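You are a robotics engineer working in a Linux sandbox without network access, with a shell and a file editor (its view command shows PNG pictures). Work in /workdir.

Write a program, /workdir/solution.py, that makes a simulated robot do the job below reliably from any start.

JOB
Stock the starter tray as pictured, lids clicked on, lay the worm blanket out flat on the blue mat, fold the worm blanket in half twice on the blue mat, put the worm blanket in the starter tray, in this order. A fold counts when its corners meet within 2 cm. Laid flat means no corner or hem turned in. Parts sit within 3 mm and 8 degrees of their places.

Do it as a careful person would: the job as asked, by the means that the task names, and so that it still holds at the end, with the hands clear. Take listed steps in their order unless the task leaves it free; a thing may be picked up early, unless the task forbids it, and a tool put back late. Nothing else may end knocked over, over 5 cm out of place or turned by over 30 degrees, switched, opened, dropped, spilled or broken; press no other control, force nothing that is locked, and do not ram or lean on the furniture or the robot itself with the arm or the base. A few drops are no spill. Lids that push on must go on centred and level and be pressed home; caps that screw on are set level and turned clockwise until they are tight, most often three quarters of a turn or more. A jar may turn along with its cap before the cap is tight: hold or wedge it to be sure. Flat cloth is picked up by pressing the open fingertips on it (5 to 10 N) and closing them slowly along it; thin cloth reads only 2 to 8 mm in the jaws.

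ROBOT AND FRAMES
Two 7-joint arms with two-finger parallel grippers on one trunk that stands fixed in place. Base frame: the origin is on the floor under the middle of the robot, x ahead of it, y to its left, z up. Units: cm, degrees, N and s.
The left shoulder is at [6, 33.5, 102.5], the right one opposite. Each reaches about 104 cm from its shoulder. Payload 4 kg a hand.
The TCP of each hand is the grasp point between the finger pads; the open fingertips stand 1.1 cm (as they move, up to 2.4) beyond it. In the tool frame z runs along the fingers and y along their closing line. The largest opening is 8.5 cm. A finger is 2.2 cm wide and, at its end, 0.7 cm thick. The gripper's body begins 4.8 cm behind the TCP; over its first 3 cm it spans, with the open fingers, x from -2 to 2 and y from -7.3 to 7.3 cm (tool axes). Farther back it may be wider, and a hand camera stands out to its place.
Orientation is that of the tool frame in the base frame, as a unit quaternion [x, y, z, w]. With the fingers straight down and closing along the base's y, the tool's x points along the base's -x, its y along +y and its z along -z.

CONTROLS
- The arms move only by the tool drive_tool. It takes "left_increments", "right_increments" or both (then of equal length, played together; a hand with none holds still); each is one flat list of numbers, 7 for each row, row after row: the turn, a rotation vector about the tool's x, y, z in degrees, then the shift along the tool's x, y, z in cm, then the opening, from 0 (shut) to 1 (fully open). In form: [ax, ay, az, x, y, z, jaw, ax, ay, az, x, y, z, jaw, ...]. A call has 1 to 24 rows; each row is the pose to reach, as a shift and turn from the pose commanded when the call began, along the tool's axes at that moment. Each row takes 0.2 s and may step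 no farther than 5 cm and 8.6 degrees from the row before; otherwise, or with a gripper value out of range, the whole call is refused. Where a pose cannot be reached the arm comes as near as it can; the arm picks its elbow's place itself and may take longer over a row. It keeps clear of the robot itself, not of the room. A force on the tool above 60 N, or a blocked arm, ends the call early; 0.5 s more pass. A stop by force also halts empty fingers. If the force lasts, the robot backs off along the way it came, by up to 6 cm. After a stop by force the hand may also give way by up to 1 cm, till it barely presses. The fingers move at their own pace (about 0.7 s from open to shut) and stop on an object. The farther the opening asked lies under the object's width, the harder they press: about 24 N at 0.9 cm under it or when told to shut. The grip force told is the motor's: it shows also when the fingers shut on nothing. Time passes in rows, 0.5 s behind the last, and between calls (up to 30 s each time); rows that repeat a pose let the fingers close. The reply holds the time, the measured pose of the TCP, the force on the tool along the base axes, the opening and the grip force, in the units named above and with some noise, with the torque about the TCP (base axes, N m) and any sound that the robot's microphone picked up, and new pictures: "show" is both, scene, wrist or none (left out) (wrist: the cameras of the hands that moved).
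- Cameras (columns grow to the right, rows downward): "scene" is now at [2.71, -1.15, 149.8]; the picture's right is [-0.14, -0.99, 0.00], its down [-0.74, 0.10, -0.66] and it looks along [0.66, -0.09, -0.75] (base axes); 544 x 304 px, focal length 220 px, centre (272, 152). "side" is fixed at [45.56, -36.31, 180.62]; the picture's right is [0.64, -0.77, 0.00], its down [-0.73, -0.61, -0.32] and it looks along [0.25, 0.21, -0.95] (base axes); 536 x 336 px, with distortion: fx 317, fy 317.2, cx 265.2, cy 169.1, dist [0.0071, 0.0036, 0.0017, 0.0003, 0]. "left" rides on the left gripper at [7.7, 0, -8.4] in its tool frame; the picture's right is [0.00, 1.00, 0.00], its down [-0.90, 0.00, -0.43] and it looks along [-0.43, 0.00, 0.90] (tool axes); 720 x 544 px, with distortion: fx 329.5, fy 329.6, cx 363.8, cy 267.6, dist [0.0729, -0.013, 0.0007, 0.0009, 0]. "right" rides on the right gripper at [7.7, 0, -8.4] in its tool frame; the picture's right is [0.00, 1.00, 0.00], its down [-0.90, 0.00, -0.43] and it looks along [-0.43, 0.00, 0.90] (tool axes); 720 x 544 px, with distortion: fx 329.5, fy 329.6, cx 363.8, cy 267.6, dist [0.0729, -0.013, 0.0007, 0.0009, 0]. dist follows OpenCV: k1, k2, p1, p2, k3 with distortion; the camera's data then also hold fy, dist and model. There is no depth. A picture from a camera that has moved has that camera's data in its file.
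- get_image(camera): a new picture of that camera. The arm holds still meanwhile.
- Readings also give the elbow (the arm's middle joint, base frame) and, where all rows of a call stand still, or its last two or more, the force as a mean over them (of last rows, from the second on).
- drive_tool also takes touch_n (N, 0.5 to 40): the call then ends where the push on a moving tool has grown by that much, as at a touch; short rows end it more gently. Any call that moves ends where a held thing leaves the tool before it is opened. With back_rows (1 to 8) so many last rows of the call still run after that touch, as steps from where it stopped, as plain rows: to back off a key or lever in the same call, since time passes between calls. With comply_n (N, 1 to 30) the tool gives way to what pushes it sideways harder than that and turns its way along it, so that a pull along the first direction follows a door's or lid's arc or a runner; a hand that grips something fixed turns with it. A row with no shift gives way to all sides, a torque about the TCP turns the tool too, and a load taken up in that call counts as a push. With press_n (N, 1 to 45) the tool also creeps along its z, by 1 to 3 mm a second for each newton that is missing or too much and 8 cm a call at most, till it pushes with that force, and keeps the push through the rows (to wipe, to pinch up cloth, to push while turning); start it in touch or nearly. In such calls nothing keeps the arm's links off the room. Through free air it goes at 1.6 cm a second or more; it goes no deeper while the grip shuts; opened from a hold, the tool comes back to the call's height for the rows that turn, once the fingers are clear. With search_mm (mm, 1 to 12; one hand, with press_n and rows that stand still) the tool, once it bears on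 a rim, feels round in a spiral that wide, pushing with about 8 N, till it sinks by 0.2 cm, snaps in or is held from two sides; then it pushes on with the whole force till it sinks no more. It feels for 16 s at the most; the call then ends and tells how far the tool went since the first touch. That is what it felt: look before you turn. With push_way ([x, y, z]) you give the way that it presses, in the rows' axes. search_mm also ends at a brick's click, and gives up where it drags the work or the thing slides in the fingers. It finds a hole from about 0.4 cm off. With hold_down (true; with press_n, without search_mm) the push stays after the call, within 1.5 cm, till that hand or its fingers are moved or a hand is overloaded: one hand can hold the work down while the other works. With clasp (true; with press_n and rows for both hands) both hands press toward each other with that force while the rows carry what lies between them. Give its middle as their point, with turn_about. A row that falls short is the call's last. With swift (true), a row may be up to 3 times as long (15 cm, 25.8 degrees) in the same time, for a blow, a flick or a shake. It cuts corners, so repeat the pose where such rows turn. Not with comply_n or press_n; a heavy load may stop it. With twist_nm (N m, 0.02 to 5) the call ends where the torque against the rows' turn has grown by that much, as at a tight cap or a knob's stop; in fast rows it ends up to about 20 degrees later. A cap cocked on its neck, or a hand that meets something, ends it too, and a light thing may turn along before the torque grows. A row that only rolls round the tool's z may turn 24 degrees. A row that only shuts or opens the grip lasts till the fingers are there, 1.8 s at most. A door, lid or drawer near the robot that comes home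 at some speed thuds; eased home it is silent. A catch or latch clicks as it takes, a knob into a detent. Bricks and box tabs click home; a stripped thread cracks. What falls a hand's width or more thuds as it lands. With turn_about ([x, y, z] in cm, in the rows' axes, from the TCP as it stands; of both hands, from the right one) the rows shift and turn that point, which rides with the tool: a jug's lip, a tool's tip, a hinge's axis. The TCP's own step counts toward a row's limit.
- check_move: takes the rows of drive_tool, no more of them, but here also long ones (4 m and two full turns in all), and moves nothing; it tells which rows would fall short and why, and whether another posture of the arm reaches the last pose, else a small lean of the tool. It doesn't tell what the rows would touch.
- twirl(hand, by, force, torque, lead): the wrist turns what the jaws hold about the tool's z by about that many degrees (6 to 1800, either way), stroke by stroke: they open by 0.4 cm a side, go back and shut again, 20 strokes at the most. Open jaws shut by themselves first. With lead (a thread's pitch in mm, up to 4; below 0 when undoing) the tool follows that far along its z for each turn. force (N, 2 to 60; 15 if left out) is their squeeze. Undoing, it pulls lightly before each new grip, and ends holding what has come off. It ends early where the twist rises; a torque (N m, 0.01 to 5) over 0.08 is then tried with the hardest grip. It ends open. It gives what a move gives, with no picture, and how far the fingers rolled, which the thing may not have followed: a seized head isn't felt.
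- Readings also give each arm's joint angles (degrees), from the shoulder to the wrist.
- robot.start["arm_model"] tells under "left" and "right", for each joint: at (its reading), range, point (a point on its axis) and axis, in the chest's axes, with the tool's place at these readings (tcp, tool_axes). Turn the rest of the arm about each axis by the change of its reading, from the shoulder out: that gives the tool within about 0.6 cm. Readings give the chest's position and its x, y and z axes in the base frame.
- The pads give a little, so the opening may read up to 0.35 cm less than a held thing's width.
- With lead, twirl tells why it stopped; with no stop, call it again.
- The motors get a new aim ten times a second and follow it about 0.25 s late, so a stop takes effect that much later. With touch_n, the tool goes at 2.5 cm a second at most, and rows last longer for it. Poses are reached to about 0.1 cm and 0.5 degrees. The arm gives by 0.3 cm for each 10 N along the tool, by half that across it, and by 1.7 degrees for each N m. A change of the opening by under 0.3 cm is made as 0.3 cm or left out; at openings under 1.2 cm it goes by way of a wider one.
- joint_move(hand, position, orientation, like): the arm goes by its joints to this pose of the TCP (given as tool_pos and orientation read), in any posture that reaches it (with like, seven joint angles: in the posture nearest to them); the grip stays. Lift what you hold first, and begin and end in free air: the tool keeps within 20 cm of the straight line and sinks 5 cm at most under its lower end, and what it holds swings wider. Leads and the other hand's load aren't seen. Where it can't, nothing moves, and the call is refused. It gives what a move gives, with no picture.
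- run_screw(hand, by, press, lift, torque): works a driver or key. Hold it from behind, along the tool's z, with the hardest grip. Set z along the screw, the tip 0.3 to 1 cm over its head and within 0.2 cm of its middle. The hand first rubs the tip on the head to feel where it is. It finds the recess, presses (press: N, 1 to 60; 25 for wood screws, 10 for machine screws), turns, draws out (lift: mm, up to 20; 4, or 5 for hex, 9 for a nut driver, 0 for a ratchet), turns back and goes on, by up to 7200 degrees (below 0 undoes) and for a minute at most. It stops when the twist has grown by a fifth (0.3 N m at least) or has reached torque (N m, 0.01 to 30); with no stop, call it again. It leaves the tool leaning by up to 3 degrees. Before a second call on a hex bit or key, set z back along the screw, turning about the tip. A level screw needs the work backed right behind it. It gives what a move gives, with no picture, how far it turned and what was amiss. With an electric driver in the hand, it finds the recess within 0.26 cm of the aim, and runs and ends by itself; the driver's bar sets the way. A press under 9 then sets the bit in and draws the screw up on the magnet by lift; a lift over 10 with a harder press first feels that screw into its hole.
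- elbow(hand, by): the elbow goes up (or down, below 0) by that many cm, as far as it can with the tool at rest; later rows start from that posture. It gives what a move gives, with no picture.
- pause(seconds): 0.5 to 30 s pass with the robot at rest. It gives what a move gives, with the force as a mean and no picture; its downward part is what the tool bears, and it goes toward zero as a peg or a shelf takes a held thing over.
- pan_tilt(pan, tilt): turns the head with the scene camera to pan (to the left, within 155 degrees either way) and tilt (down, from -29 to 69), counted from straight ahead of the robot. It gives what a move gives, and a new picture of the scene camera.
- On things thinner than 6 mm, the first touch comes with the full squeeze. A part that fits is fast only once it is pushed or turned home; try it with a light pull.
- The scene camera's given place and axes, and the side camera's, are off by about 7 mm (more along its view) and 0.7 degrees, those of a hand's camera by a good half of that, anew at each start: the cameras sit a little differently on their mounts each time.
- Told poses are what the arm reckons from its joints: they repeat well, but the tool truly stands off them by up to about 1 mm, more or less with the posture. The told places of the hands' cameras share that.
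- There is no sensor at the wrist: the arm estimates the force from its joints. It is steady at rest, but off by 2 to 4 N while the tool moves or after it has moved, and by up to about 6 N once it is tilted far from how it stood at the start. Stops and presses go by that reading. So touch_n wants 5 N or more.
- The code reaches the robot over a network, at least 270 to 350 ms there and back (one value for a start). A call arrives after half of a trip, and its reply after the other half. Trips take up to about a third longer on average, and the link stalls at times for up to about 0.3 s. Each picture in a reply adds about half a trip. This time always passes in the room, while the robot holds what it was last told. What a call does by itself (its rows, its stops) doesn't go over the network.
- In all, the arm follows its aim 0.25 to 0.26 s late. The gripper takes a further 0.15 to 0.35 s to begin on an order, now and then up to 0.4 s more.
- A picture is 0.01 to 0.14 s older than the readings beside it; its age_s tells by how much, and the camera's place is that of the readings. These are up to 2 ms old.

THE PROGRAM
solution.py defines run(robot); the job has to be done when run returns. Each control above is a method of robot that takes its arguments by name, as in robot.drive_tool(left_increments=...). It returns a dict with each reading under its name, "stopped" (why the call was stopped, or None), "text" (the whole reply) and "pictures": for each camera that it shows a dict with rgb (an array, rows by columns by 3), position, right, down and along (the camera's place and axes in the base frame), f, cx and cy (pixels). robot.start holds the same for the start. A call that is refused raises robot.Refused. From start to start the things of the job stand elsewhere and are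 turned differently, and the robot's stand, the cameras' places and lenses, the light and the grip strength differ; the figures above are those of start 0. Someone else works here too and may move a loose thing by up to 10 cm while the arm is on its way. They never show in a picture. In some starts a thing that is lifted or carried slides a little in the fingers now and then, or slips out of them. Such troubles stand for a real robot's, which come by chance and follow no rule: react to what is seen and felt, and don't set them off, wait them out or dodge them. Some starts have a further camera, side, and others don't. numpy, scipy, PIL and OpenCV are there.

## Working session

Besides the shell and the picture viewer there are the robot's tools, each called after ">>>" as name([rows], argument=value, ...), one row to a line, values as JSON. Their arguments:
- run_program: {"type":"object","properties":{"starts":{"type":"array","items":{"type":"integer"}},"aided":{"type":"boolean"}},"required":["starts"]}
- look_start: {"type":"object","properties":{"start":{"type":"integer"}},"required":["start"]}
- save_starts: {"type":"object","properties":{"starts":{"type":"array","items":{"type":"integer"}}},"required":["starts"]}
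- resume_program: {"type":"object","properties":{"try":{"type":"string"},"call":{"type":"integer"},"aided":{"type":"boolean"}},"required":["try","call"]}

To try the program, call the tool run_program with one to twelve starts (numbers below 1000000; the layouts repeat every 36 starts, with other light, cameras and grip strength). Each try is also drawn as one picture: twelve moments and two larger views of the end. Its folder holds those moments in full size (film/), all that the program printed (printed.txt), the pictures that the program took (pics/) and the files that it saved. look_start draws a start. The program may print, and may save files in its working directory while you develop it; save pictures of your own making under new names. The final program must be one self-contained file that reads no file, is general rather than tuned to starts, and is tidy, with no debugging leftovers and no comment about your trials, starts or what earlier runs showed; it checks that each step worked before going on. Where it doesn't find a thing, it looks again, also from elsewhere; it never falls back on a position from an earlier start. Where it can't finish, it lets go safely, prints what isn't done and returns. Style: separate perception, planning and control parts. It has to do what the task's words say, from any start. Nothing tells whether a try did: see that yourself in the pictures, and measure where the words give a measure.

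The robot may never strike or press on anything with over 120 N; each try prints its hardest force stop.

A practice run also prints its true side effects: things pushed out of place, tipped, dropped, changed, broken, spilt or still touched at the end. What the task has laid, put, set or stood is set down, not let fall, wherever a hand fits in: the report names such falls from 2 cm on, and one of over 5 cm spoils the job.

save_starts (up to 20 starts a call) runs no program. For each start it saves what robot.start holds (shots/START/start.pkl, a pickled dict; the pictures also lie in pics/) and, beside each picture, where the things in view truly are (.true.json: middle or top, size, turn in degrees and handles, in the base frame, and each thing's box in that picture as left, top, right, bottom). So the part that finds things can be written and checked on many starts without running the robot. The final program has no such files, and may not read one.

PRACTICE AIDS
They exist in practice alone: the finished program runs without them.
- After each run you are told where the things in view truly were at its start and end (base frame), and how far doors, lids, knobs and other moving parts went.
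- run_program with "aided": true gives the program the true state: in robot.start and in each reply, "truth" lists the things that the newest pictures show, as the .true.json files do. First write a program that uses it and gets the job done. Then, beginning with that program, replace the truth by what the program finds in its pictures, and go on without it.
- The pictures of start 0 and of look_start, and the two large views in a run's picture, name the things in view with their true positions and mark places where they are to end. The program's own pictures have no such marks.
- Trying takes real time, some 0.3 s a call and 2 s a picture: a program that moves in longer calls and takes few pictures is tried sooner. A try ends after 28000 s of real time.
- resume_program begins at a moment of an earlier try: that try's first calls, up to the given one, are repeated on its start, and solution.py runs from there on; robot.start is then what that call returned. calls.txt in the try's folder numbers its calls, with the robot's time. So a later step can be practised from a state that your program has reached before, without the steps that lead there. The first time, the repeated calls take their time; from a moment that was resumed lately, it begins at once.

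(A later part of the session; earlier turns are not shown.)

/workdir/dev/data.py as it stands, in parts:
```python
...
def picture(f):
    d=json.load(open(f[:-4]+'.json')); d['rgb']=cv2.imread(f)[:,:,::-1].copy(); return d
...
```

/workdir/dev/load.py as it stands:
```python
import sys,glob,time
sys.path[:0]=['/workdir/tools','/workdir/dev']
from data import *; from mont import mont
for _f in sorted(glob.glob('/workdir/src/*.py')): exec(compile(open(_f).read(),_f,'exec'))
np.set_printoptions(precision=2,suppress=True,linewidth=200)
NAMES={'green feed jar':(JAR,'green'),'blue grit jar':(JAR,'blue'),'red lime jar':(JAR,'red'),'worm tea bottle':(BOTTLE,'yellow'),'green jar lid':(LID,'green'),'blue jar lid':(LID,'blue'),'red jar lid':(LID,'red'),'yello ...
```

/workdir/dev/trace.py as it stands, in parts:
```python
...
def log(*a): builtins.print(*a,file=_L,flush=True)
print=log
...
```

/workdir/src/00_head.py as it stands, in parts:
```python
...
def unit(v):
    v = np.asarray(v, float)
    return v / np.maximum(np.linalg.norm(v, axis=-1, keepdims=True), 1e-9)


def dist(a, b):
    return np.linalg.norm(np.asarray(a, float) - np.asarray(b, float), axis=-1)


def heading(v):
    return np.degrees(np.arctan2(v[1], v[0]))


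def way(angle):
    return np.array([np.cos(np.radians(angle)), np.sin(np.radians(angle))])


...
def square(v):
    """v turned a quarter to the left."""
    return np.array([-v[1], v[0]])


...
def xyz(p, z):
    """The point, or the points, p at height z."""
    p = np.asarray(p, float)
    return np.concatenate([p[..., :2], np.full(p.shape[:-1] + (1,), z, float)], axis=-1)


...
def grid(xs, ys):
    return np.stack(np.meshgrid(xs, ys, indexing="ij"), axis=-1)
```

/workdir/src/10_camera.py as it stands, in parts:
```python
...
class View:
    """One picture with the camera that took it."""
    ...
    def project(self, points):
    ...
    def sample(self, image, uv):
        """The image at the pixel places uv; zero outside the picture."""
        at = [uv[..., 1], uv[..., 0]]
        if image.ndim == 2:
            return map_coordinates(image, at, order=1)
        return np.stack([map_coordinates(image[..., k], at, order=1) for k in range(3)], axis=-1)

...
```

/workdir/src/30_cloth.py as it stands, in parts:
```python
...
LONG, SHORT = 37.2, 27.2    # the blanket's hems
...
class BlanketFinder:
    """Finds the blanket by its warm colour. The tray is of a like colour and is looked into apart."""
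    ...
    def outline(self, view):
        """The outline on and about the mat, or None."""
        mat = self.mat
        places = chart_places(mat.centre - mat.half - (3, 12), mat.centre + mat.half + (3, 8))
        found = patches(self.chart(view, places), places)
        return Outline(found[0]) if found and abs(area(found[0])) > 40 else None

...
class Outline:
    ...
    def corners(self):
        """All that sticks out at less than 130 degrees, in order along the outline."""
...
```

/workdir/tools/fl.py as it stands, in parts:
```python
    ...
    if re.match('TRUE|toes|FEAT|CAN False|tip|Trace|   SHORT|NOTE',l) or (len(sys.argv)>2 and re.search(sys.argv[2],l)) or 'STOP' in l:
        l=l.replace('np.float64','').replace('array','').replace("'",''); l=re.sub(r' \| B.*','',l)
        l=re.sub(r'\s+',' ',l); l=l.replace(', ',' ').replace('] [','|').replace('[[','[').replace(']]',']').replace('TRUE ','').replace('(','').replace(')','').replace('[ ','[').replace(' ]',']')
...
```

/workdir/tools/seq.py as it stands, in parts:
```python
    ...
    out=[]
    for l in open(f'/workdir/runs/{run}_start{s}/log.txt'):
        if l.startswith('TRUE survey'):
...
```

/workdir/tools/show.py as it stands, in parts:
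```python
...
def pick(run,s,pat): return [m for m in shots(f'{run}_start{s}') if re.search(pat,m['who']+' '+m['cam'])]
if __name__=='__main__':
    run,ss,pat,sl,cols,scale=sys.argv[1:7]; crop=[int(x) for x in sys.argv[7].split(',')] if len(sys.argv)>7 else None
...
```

View /workdir/v/a.png

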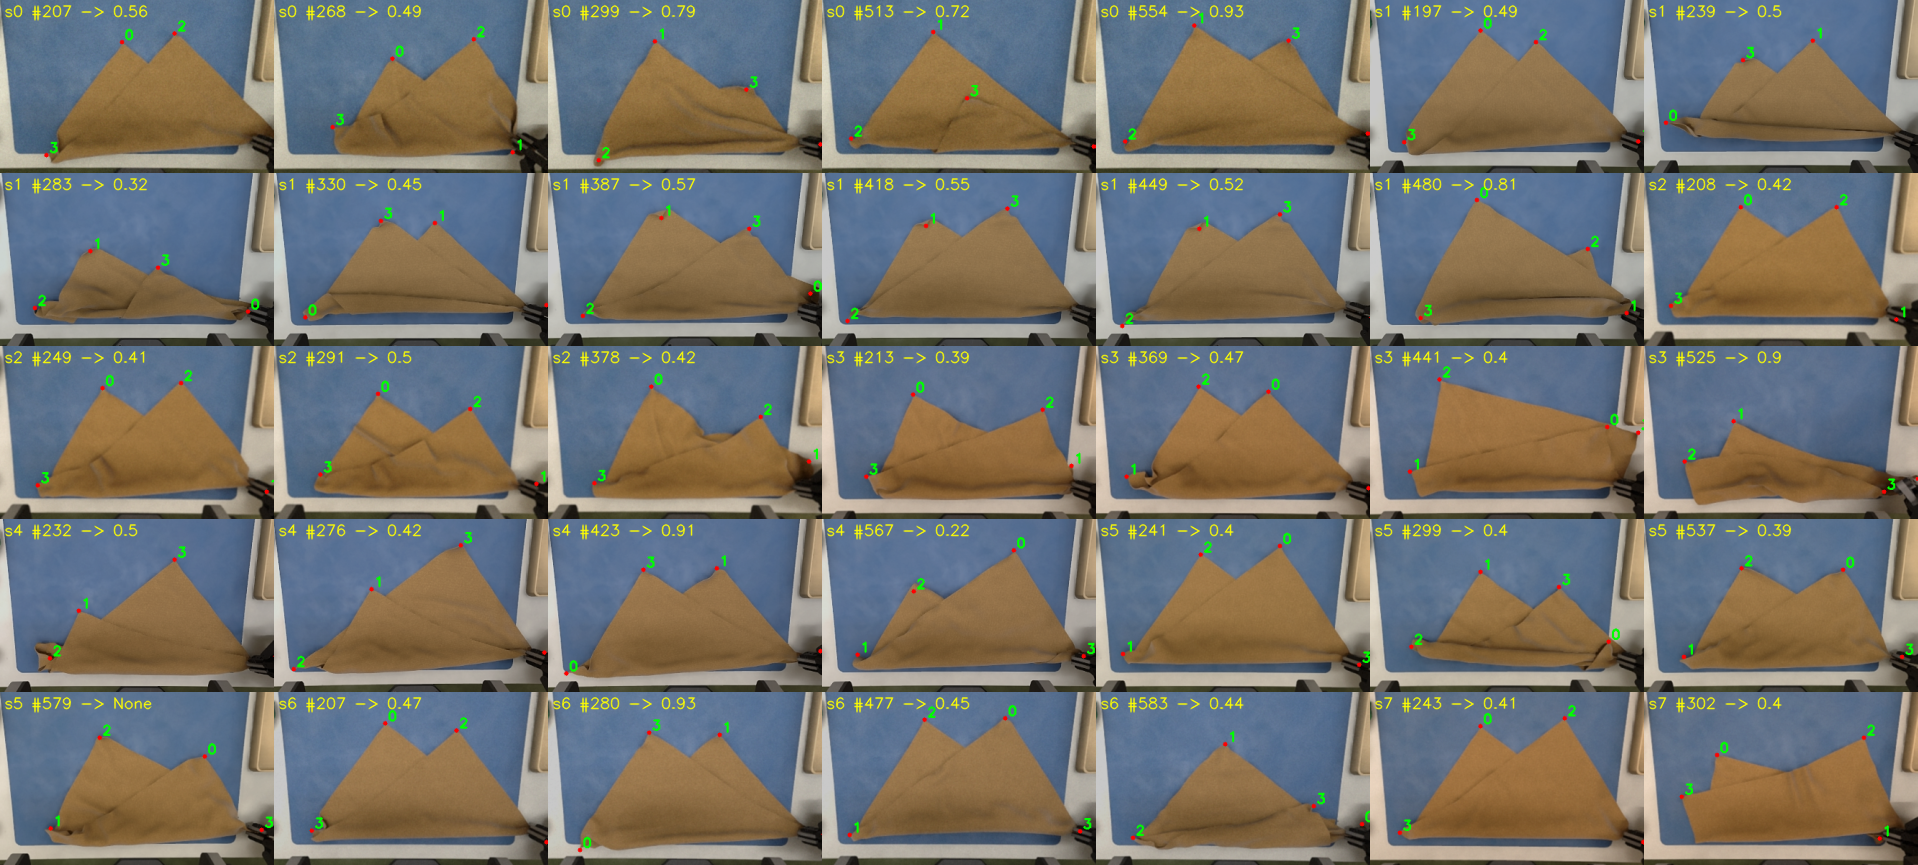

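View /workdir/v/b.png

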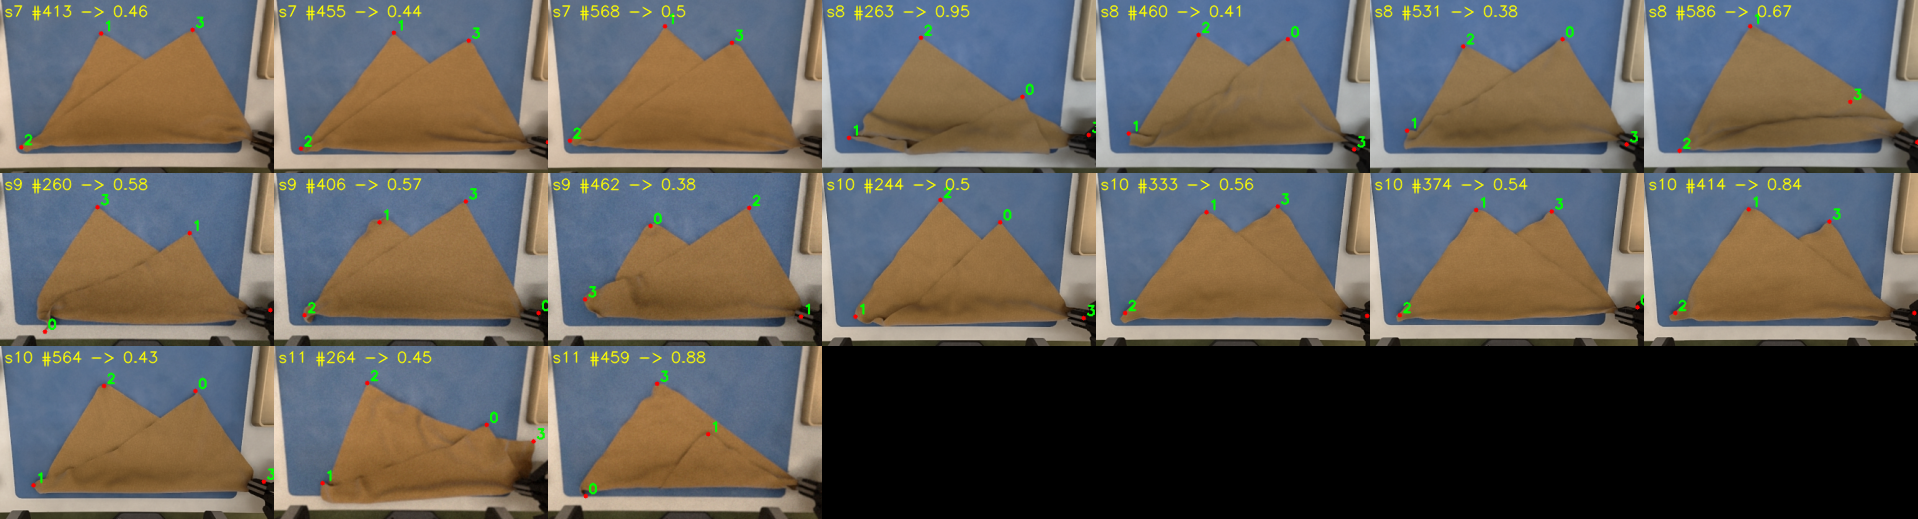

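```bash
cd /workdir; for s in 0 1 2 3 4 5 6 7 8 9 10 11; do echo "s$s"; awk '/@ OPEN_UP/{n++} n==1' runs/024_start$s/log.txt | grep -E '^@ (aim|held|TAIL|taut)|^TRUE tail|^trouble' | head -9 | sed 's/TRUE tail/  T/; s/ open.*dist/ /; s/@ held.*/H &/' | awk '/^H/{print "  held",$6,$7,$10,$11,$12;next}{print}' | cut -c1-150 | grep -v held; done
```

```text
s0
@ aim l tip [65.2 19.9] in -66 d2.8 yaw -66 op3.8
@ TAIL left [62.1  6.4] flaw 3.7 length 42.3 l[ 62.1  27.8 102. ] w0.27 r[ 51.5 -22.  101.4] w8.53
  T [[64.2, 22.0, 79.4], [63.3, 5.7, 78.4], [62.0, 25.9, 74.3], [62.1, 28.9, 100.4]]  [16.4, 20.7, 26.3, 22.2, 6.8, 32.0]
@ aim r tip [62.1  6.4] in 74 d2.8 yaw 74 op3.8
@ taut 40.8 l[65.5 26.7 96.1] w0.27 r[ 65.3 -14.1  96.2] w0.23 [array([ 0., -2.,  0.]), array([-0.,  4., -2.])]
s1
@ aim l tip [73.2 29. ] in -78 d2.8 yaw -78 op3.8
@ TAIL left [68.8  6. ] flaw 3.5 length 43.2 l[ 62.1  28.1 102.2] w0.33 r[ 51.6 -22.  101.4] w8.51
  T [[63.5, 26.3, 78.3], [68.9, 5.8, 74.3], [63.7, 30.3, 74.3], [62.7, 28.5, 101.3]]  [21.6, 25.0, 27.1, 23.1, 5.7, 35.8]
@ aim r tip [68.8  6. ] in 105 d2.8 yaw 105 op3.8
@ taut 40.9 l[65.6 27.  96.2] w0.33 r[ 65.6 -13.8  96.3] w0.2 [array([ 0., -2., -1.]), array([-2.,  2.,  0.])]
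@ aim l tip [76.2 12.7] in -175 d1.9 yaw 5 op4.4
s2
@ aim l tip [76.2 23.4] in -100 d2.8 yaw -100 op3.8
@ TAIL left [67. 10.] flaw 2.3 length 39.3 l[ 62.1  28.3 102.3] w0.2 r[ 51.5 -21.9 101.5] w8.48
  T [[65.5, 28.9, 80.6], [66.9, 9.9, 74.3], [64.1, 35.0, 75.5], [64.0, 30.8, 101.0]]  [20.1, 25.3, 25.8, 20.5, 8.1, 34.0]
@ aim r tip [67. 10.] in 116 d2.8 yaw 116 op3.8
@ TAIL right [63.   9.8] flaw 6.6 length 47.6 l[ 51.6  31.9 101.4] w8.48 r[ 62.2 -16.8 102.3] w0.24
  T [[63.7, -1.9, 74.3], [63.2, -19.1, 102.9], [65.1, -23.7, 82.8], [63.3, 9.9, 75.2]]  [33.4, 20.7, 34.5, 11.8, 23.4, 40.1]
@ aim l tip [63.   9.8] in -103 d2.8 yaw -103 op3.8
s3
@ aim l tip [78.2 19. ] in -112 d3.2 yaw 68 op3.8
@ TAIL left [55.7 11.9] flaw 4.7 length 37.0 l[ 62.   27.9 102.1] w0.27 r[ 51.6 -22.  101.4] w8.52
  T [[62.0, 26.2, 81.0], [56.1, 12.0, 74.3], [68.6, 25.1, 74.3], [60.5, 25.9, 101.3]]  [16.8, 18.1, 28.2, 20.4, 9.5, 30.7]
@ aim r tip [55.7 11.9] in 117 d2.8 yaw 117 op3.8
@ TAIL right [62.8  4.9] flaw 3.6 length 43.1 l[ 51.6  32.  101.3] w8.52 r[ 62.  -17.2 102.1] w0.24
  T [[64.4, -0.9, 74.3], [57.7, -15.0, 96.1], [61.0, -16.9, 87.2], [63.1, 5.0, 74.3]]  [26.8, 9.7, 25.5, 6.0, 20.8, 30.1]
@ aim l tip [62.8  4.9] in -118 d2.8 yaw -118 op3.8
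s4
@ aim l tip [77.  17.6] in -146 d3.2 yaw 34 op3.8
@ TAIL left [59.   1.4] flaw 2.9 length 33.6 l[61.9 28.  88.4] w0.24 r[ 51.6 -22.  101.4] w8.53
  T [[59.3, 1.4, 74.3], [64.7, 9.0, 75.8], [63.5, 30.8, 86.5], [67.7, 10.0, 74.6]]  [9.4, 24.3, 24.3, 12.0, 32.1, 3.4]
@ aim r tip [59.   1.4] in 102 d2.8 yaw 102 op3.8
@ TAIL right [64.3 14.8] flaw 5.7 length 38.9 l[ 51.6  32.  101.3] w8.53 r[ 61.9 -17.1  88.3] w0.28
  T [[60.8, -20.5, 89.4], [66.6, 12.2, 75.1], [64.8, 11.8, 74.3], [63.1, -2.1, 74.3]]  [36.2, 2.0, 14.0, 23.9, 35.9, 14.7]
@ aim l tip [64.3 14.8] in -105 d2.8 yaw -105 op3.8
s5
@ aim r tip [84.8 15.9] in -119 d3.2 yaw 61 op3.8
@ TAIL right [66.6 10. ] flaw 5.2 length 33.9 l[ 51.6  32.  101.4] w8.51 r[ 61.8 -17.   88.4] w0.45
  T [[62.1, -4.0, 74.4], [61.9, 8.8, 74.3], [55.7, 3.9, 74.3], [62.6, -14.3, 87.9]]  [12.8, 7.9, 23.7, 17.0, 10.2, 26.8]
@ aim l tip [66.6 10. ] in -102 d2.8 yaw -102 op3.8
@ TAIL left [62.1 10.4] flaw 3.7 length 38.8 l[ 62.1  28.1 102.4] w0.29 r[ 51.5 -22.  101.3] w8.51
  T [[60.3, 17.0, 74.3], [58.0, 28.7, 101.1], [63.0, 29.2, 95.1], [61.9, 9.9, 75.3]]  [29.3, 7.8, 27.7, 7.3, 24.3, 32.2]
@ aim r tip [62.1 10.4] in 74 d2.8 yaw 74 op3.8
s6
@ aim l tip [70.  23.3] in -87 d2.8 yaw -87 op3.8
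@ TAIL left [65.1  3.5] flaw 3.3 length 45.4 l[ 61.8  28.  102.2] w0.2 r[ 51.6 -22.  101.4] w8.53
  T [[63.5, 22.8, 78.7], [64.9, 3.4, 74.5], [57.7, 19.9, 74.3], [62.3, 29.9, 100.5]]  [19.9, 18.0, 28.4, 23.0, 7.8, 37.2]
@ aim r tip [65.1  3.5] in 71 d2.8 yaw 71 op3.8
trouble: the fingers did not catch the blanket
@ TAIL left [64.3  3.6] flaw 3.6 length 45.3 l[ 62.2  28.  102.2] w0.2 r[ 51.5 -22.  101.3] w8.47
  T [[64.0, 22.2, 79.0], [64.3, 3.4, 74.9], [57.3, 20.1, 74.3], [62.6, 30.0, 100.7]]  [19.2, 18.1, 28.7, 23.1, 8.4, 37.1]
@ aim r tip [64.3  3.6] in 69 d2.8 yaw 69 op3.8
s7
@ aim l tip [73.1 16.9] in -69 d2.8 yaw -69 op3.8
@ TAIL left [59.8  1.9] flaw 4.6 length 33.3 l[62.  28.2 88.2] w0.16 r[ 51.6 -22.  101.4] w8.52
  T [[68.9, 1.5, 75.0], [60.2, 1.7, 74.7], [64.9, 25.9, 76.1], [67.3, 19.3, 74.3]]  [8.7, 24.7, 7.2, 17.9, 24.8, 19.0]
@ aim r tip [59.8  1.9] in 98 d2.8 yaw 98 op3.8
@ TAIL right [62.2  9. ] flaw 4.0 length 47.0 l[ 51.5  32.  101.3] w8.52 r[ 61.9 -17.  102.2] w0.2
  T [[63.3, -3.4, 74.3], [62.0, -19.9, 102.2], [58.5, -17.2, 80.0], [62.6, 9.1, 75.2]]  [32.4, 22.6, 27.0, 12.6, 15.7, 39.6]
@ aim l tip [62.2  9. ] in -114 d2.8 yaw -114 op3.8
s8
@ aim l tip [64.3 -2.6] in 58 d2.8 yaw 58 op3.8
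@ TAIL left [66.7 12.6] flaw 8.7 length 36.4 l[ 62.1  28.  101.9] w0.21 r[ 51.5 -22.  101.4] w8.53
  T [[65.4, 16.5, 74.3], [61.9, 29.9, 103.8], [56.1, 27.9, 87.8], [55.5, 13.8, 74.9]]  [32.6, 17.1, 19.1, 10.3, 20.0, 33.7]
@ aim r tip [66.7 12.6] in 124 d2.8 yaw 124 op3.8
@ TAIL right [66.  11.6] flaw 8.2 length 35.5 l[ 51.5  31.9 101.4] w8.53 r[ 62.1 -16.9  88. ] w0.23
  T [[62.4, -14.0, 77.7], [68.0, 11.6, 74.7], [58.5, 9.1, 74.3], [60.5, -14.5, 81.2]]  [26.4, 9.8, 24.7, 4.0, 23.7, 27.9]
@ aim l tip [66.  11.6] in -124 d3.2 yaw 56 op3.8
s9
@ aim l tip [64.5 -1.8] in 48 d2.8 yaw 48 op3.8
@ TAIL left [67.1  2.2] flaw 3.8 length 33.0 l[62.1 28.2 88.1] w0.2 r[ 51.6 -22.  101.4] w8.52
  T [[65.6, 11.2, 74.6], [63.6, 26.0, 79.5], [56.2, 16.9, 74.3], [67.0, 1.6, 75.0]]  [15.7, 12.8, 18.7, 9.7, 11.0, 25.0]
@ aim r tip [67.1  2.2] in 91 d2.8 yaw 91 op3.8
@ TAIL right [60.6 10.5] flaw 2.1 length 48.3 l[ 51.6  32.  101.4] w8.52 r[ 61.9 -16.9 102.2] w0.16
  T [[62.4, -17.5, 77.3], [60.4, 10.5, 74.3], [54.8, -4.5, 74.3], [61.8, -18.6, 103.2]]  [28.2, 16.0, 32.9, 25.9, 15.4, 41.0]
@ aim l tip [60.6 10.5] in -91 d2.8 yaw -91 op3.8
s10
@ aim l tip [65.1  4.4] in 29 d2.8 yaw 29 op3.8
trouble: the blanket slipped out of the fingers
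s11
@ aim l tip [72.2  3.9] in 42 d2.8 yaw 42 op3.8
@ TAIL left [63.7  4.3] flaw 5.0 length 30.8 l[62.1 28.1 88.3] w0.16 r[ 51.5 -22.  101.4] w8.52
  T [[66.7, 13.1, 74.3], [61.5, 29.3, 83.0], [55.6, 20.0, 74.3], [63.9, 3.8, 75.5]]  [19.1, 14.0, 18.2, 9.8, 13.1, 26.7]
@ aim r tip [63.7  4.3] in 84 d2.8 yaw 84 op3.8
@ TAIL right [60.6  9.9] flaw 3.5 length 47.6 l[ 51.5  32.  101.4] w8.52 r[ 62.2 -16.8 102.4] w0.16
  T [[61.4, -9.8, 80.5], [61.0, 10.0, 74.5], [55.9, -5.4, 74.3], [63.0, -18.5, 103.5]]  [20.7, 16.2, 32.8, 24.6, 9.4, 40.7]
@ aim l tip [60.6  9.9] in -96 d2.8 yaw -96 op3.8
```

```bash
cd /workdir; cat > /tmp/common.py <<'EOF'
import sys; sys.argv=['x']
exec(open('/workdir/tools/show.py').read().split("if __name__")[0])
from numpy import array
def scene(run,s):
    l=[x for x in open(f'/workdir/runs/{run}_start{s}/log.txt').read().replace('\n       ',' ').split('\n') if x.startswith('@ MAT')][0]
    l=l.replace('np.float64','')
    mat=eval(re.search(r'Mat\(.*?z=[^)]*\)+',l).group(0)); rings=eval(re.search(r"\} (\{.*\})",l).group(1))
    return mat,rings
def view(m): return View(picture(m['file']),m['mount'].get(m['cam']))
EOF
cat > /tmp/ms2.py <<'EOF'
exec(open('/tmp/common.py').read())
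LAB={(0,207):'R',(0,268):'R',(0,299):'L',(0,554):'L',(1,197):'R',(1,239):'R',(1,283):'R',(1,330):'L',(1,387):'R',(1,418):'R',(1,449):'R',(1,480):'L',(4,232):'L',(4,276):'L',(4,423):'L',(6,280):'L',(8,586):'L',(10,333):'L',(10,374):'L',(10,414):'L',(0,513):'L',(8,263):'*',(11,459):'L',(3,525):'?',(6,583):'?'}
def seam(view,a,b,z,half=4.5):
    along=unit(b-a); sharp=0
    runs=np.arange(-half,half,0.1); offs=np.arange(-2.5,2.5,0.08)
    grey=np.log(view.rgb.mean(axis=-1)+0.01)
    for ang in np.arange(-10,10.1,1.0):
        d=way(heading(along)+ang)
        prof=view.sample(grey,view.project(xyz((a+b)/2+grid(runs,offs)@[d,square(d)],z))).mean(axis=0)
        sharp=max(sharp,np.abs(prof[:-6]+prof[6:]-2*prof[3:-3]).max()/2)
    return sharp
for s in range(12):
    mat,rings=scene('024',s); F=BlanketFinder(mat,rings)
    for m in pick('024',s,'survey'):
        if 'open_up' in m['who']:
            v=view(m); o=F.outline(v); C=o.corners(); out=[]
            for a,b in combinations(C,2):
                d=dist(a.place,b.place); h=heading((a.place-b.place)*np.sign((a.place-b.place)[1]))
                if LONG-7<d<LONG+3 and abs(h-90)>12:
                    pk,bs=(a,b) if a.place[0]>b.place[0] else (b,a)
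                    out.append(f"{'R' if h>90 else 'L'} h{h:.0f} d{d:.0f} f{pk.flaw:.0f}/{bs.flaw:.0f} S{1000*seam(v,a.place,b.place,mat.z+0.3):.0f}")
            print(s,m['n'],LAB.get((s,m['n']),'R'),' | '.join(out))
EOF
python /tmp/ms2.py
```

```text
0 207 R L h62 d34 f1/11 S10 | R h135 d32 f2/9 S22 | L h41 d33 f2/11 S68 | L h49 d33 f2/6 S74 | L h53 d31 f1/9 S12 | L h52 d35 f1/11 S12 | L h53 d38 f1/11 S10 | L h59 d39 f1/6 S11
0 268 R L h63 d32 f3/3 S8 | R h129 d32 f2/7 S26 | L h56 d31 f3/24 S8 | L h53 d34 f3/6 S10 | L h57 d38 f3/24 S11 | L h78 d39 f5/6 S41
0 299 L L h57 d35 f2/5 S21
0 513 L L h55 d35 f2/5 S57
0 554 L R h123 d36 f4/7 S9 | L h58 d39 f1/8 S42
1 197 R R h130 d32 f4/5 S14 | L h54 d34 f1/4 S7
1 239 R R h119 d30 f2/7 S13
1 283 R 
1 330 L L h57 d32 f5/4 S20
1 387 R R h116 d34 f3/3 S37
1 418 R R h123 d35 f3/4 S29
1 449 R R h123 d34 f2/7 S20
1 480 L R h112 d34 f4/8 S9 | L h55 d38 f2/5 S56
2 208 R L h43 d32 f2/2 S15 | R h122 d36 f2/12 S21 | L h55 d37 f1/12 S5
2 249 R R h126 d33 f1/11 S39 | L h58 d36 f1/8 S5
2 291 R R h117 d33 f2/8 S64 | L h57 d33 f1/9 S9 | L h56 d40 f1/4 S8
2 378 R L h58 d36 f1/7 S16 | R h113 d34 f2/10 S39
3 213 R L h67 d37 f2/7 S5 | R h110 d34 f2/5 S43 | L h59 d34 f2/9 S10 | L h53 d36 f2/9 S5
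3 369 R L h51 d33 f2/9 S43 | L h57 d31 f2/4 S11 | L h65 d38 f1/12 S8 | L h46 d31 f2/7 S35 | L h56 d34 f1/7 S5 | L h51 d37 f1/7 S5
3 441 R L h66 d40 f1/6 S7 | L h75 d36 f1/2 S27 | L h61 d40 f1/12 S6 | L h58 d38 f1/6 S6 | L h78 d39 f6/10 S124
3 525 ? L h66 d33 f1/7 S31 | L h72 d33 f1/4 S32
4 232 L R h128 d32 f1/2 S22 | L h72 d34 f4/3 S19
4 276 L L h69 d37 f6/8 S28 | L h70 d31 f6/10 S22 | R h125 d37 f4/6 S9 | L h37 d32 f4/10 S58 | L h65 d33 f6/11 S22 | L h62 d39 f6/10 S37
4 423 L R h124 d34 f3/5 S6 | L h62 d33 f3/9 S27
4 567 R L h68 d35 f2/2 S6 | R h124 d36 f1/12 S58
5 241 R L h56 d37 f2/7 S5 | L h58 d34 f2/10 S4 | R h125 d35 f1/9 S30
5 299 R L h60 d34 f2/6 S7 | L h62 d31 f2/9 S9
5 537 R R h119 d34 f4/8 S26 | L h58 d34 f3/10 S5 | L h57 d38 f3/9 S6
5 579 R L h60 d40 f4/5 S5 | R h115 d32 f4/6 S47 | L h57 d34 f4/10 S8 | L h56 d38 f4/5 S5
6 207 R L h56 d36 f2/6 S6 | R h126 d33 f2/10 S17
6 280 L R h128 d33 f3/5 S7 | L h59 d34 f2/9 S31
6 477 R R h127 d36 f3/6 S28 | L h57 d35 f1/5 S6
6 583 ? 
7 243 R L h42 d33 f1/6 S51 | L h48 d30 f1/5 S38 | L h61 d37 f1/12 S8 | R h124 d36 f1/9 S45 | L h37 d31 f1/11 S42 | L h53 d34 f1/9 S7 | L h47 d36 f1/8 S6
7 302 R L h71 d39 f2/13 S7 | R h107 d34 f1/3 S60 | R h122 d36 f1/1 S8 | L h63 d36 f2/4 S6 | L h57 d36 f2/7 S6 | L h78 d40 f3/4 S7 | L h72 d39 f3/7 S27
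7 413 R L h44 d32 f2/10 S18 | L h64 d40 f2/26 S6 | L h59 d34 f2/6 S5 | R h123 d38 f2/10 S53 | L h36 d31 f2/9 S33 | L h54 d35 f2/10 S6 | L h43 d34 f2/6 S6
7 455 R L h62 d40 f1/5 S6 | L h60 d34 f1/4 S6 | L h55 d35 f1/9 S7 | R h122 d36 f3/6 S42 | L h44 d32 f3/3 S8 | L h50 d33 f1/5 S5 | L h44 d34 f1/7 S5 | L h53 d39 f1/3 S7
7 568 R L h53 d36 f1/6 S6 | R h120 d35 f4/5 S33
8 263 * R h103 d33 f7/3 S34 | L h60 d35 f1/4 S31
8 460 R L h56 d34 f1/5 S4 | R h122 d35 f3/9 S27
8 531 R R h124 d35 f3/8 S43 | L h60 d34 f1/7 S5
8 586 L L h57 d35 f2/5 S27
9 260 R L h58 d35 f1/4 S10 | R h122 d31 f1/8 S30
9 406 R R h126 d36 f1/11 S33
9 462 R L h60 d38 f5/7 S9 | R h118 d34 f1/8 S24 | L h57 d33 f5/6 S8 | L h54 d38 f5/4 S9
10 244 R R h122 d32 f4/8 S8 | L h53 d33 f1/4 S9
10 333 L R h126 d36 f3/8 S7 | L h53 d33 f4/4 S26
10 374 L R h124 d35 f3/6 S6 | L h56 d33 f5/5 S17
10 414 L R h121 d35 f3/7 S7 | L h54 d35 f5/3 S29
10 564 R L h64 d37 f5/7 S6 | R h119 d35 f2/8 S45 | L h45 d34 f5/6 S7 | L h52 d39 f5/7 S6
11 264 R L h67 d40 f2/8 S14 | L h66 d36 f2/26 S19 | L h72 d32 f2/2 S32 | R h112 d33 f6/9 S35 | L h56 d34 f2/11 S13 | L h57 d37 f2/10 S12
11 459 L L h66 d40 f4/10 S8 | L h62 d36 f4/12 S21 | L h54 d34 f4/10 S29 | L h53 d38 f4/7 S27 | L h58 d40 f4/5 S32
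```

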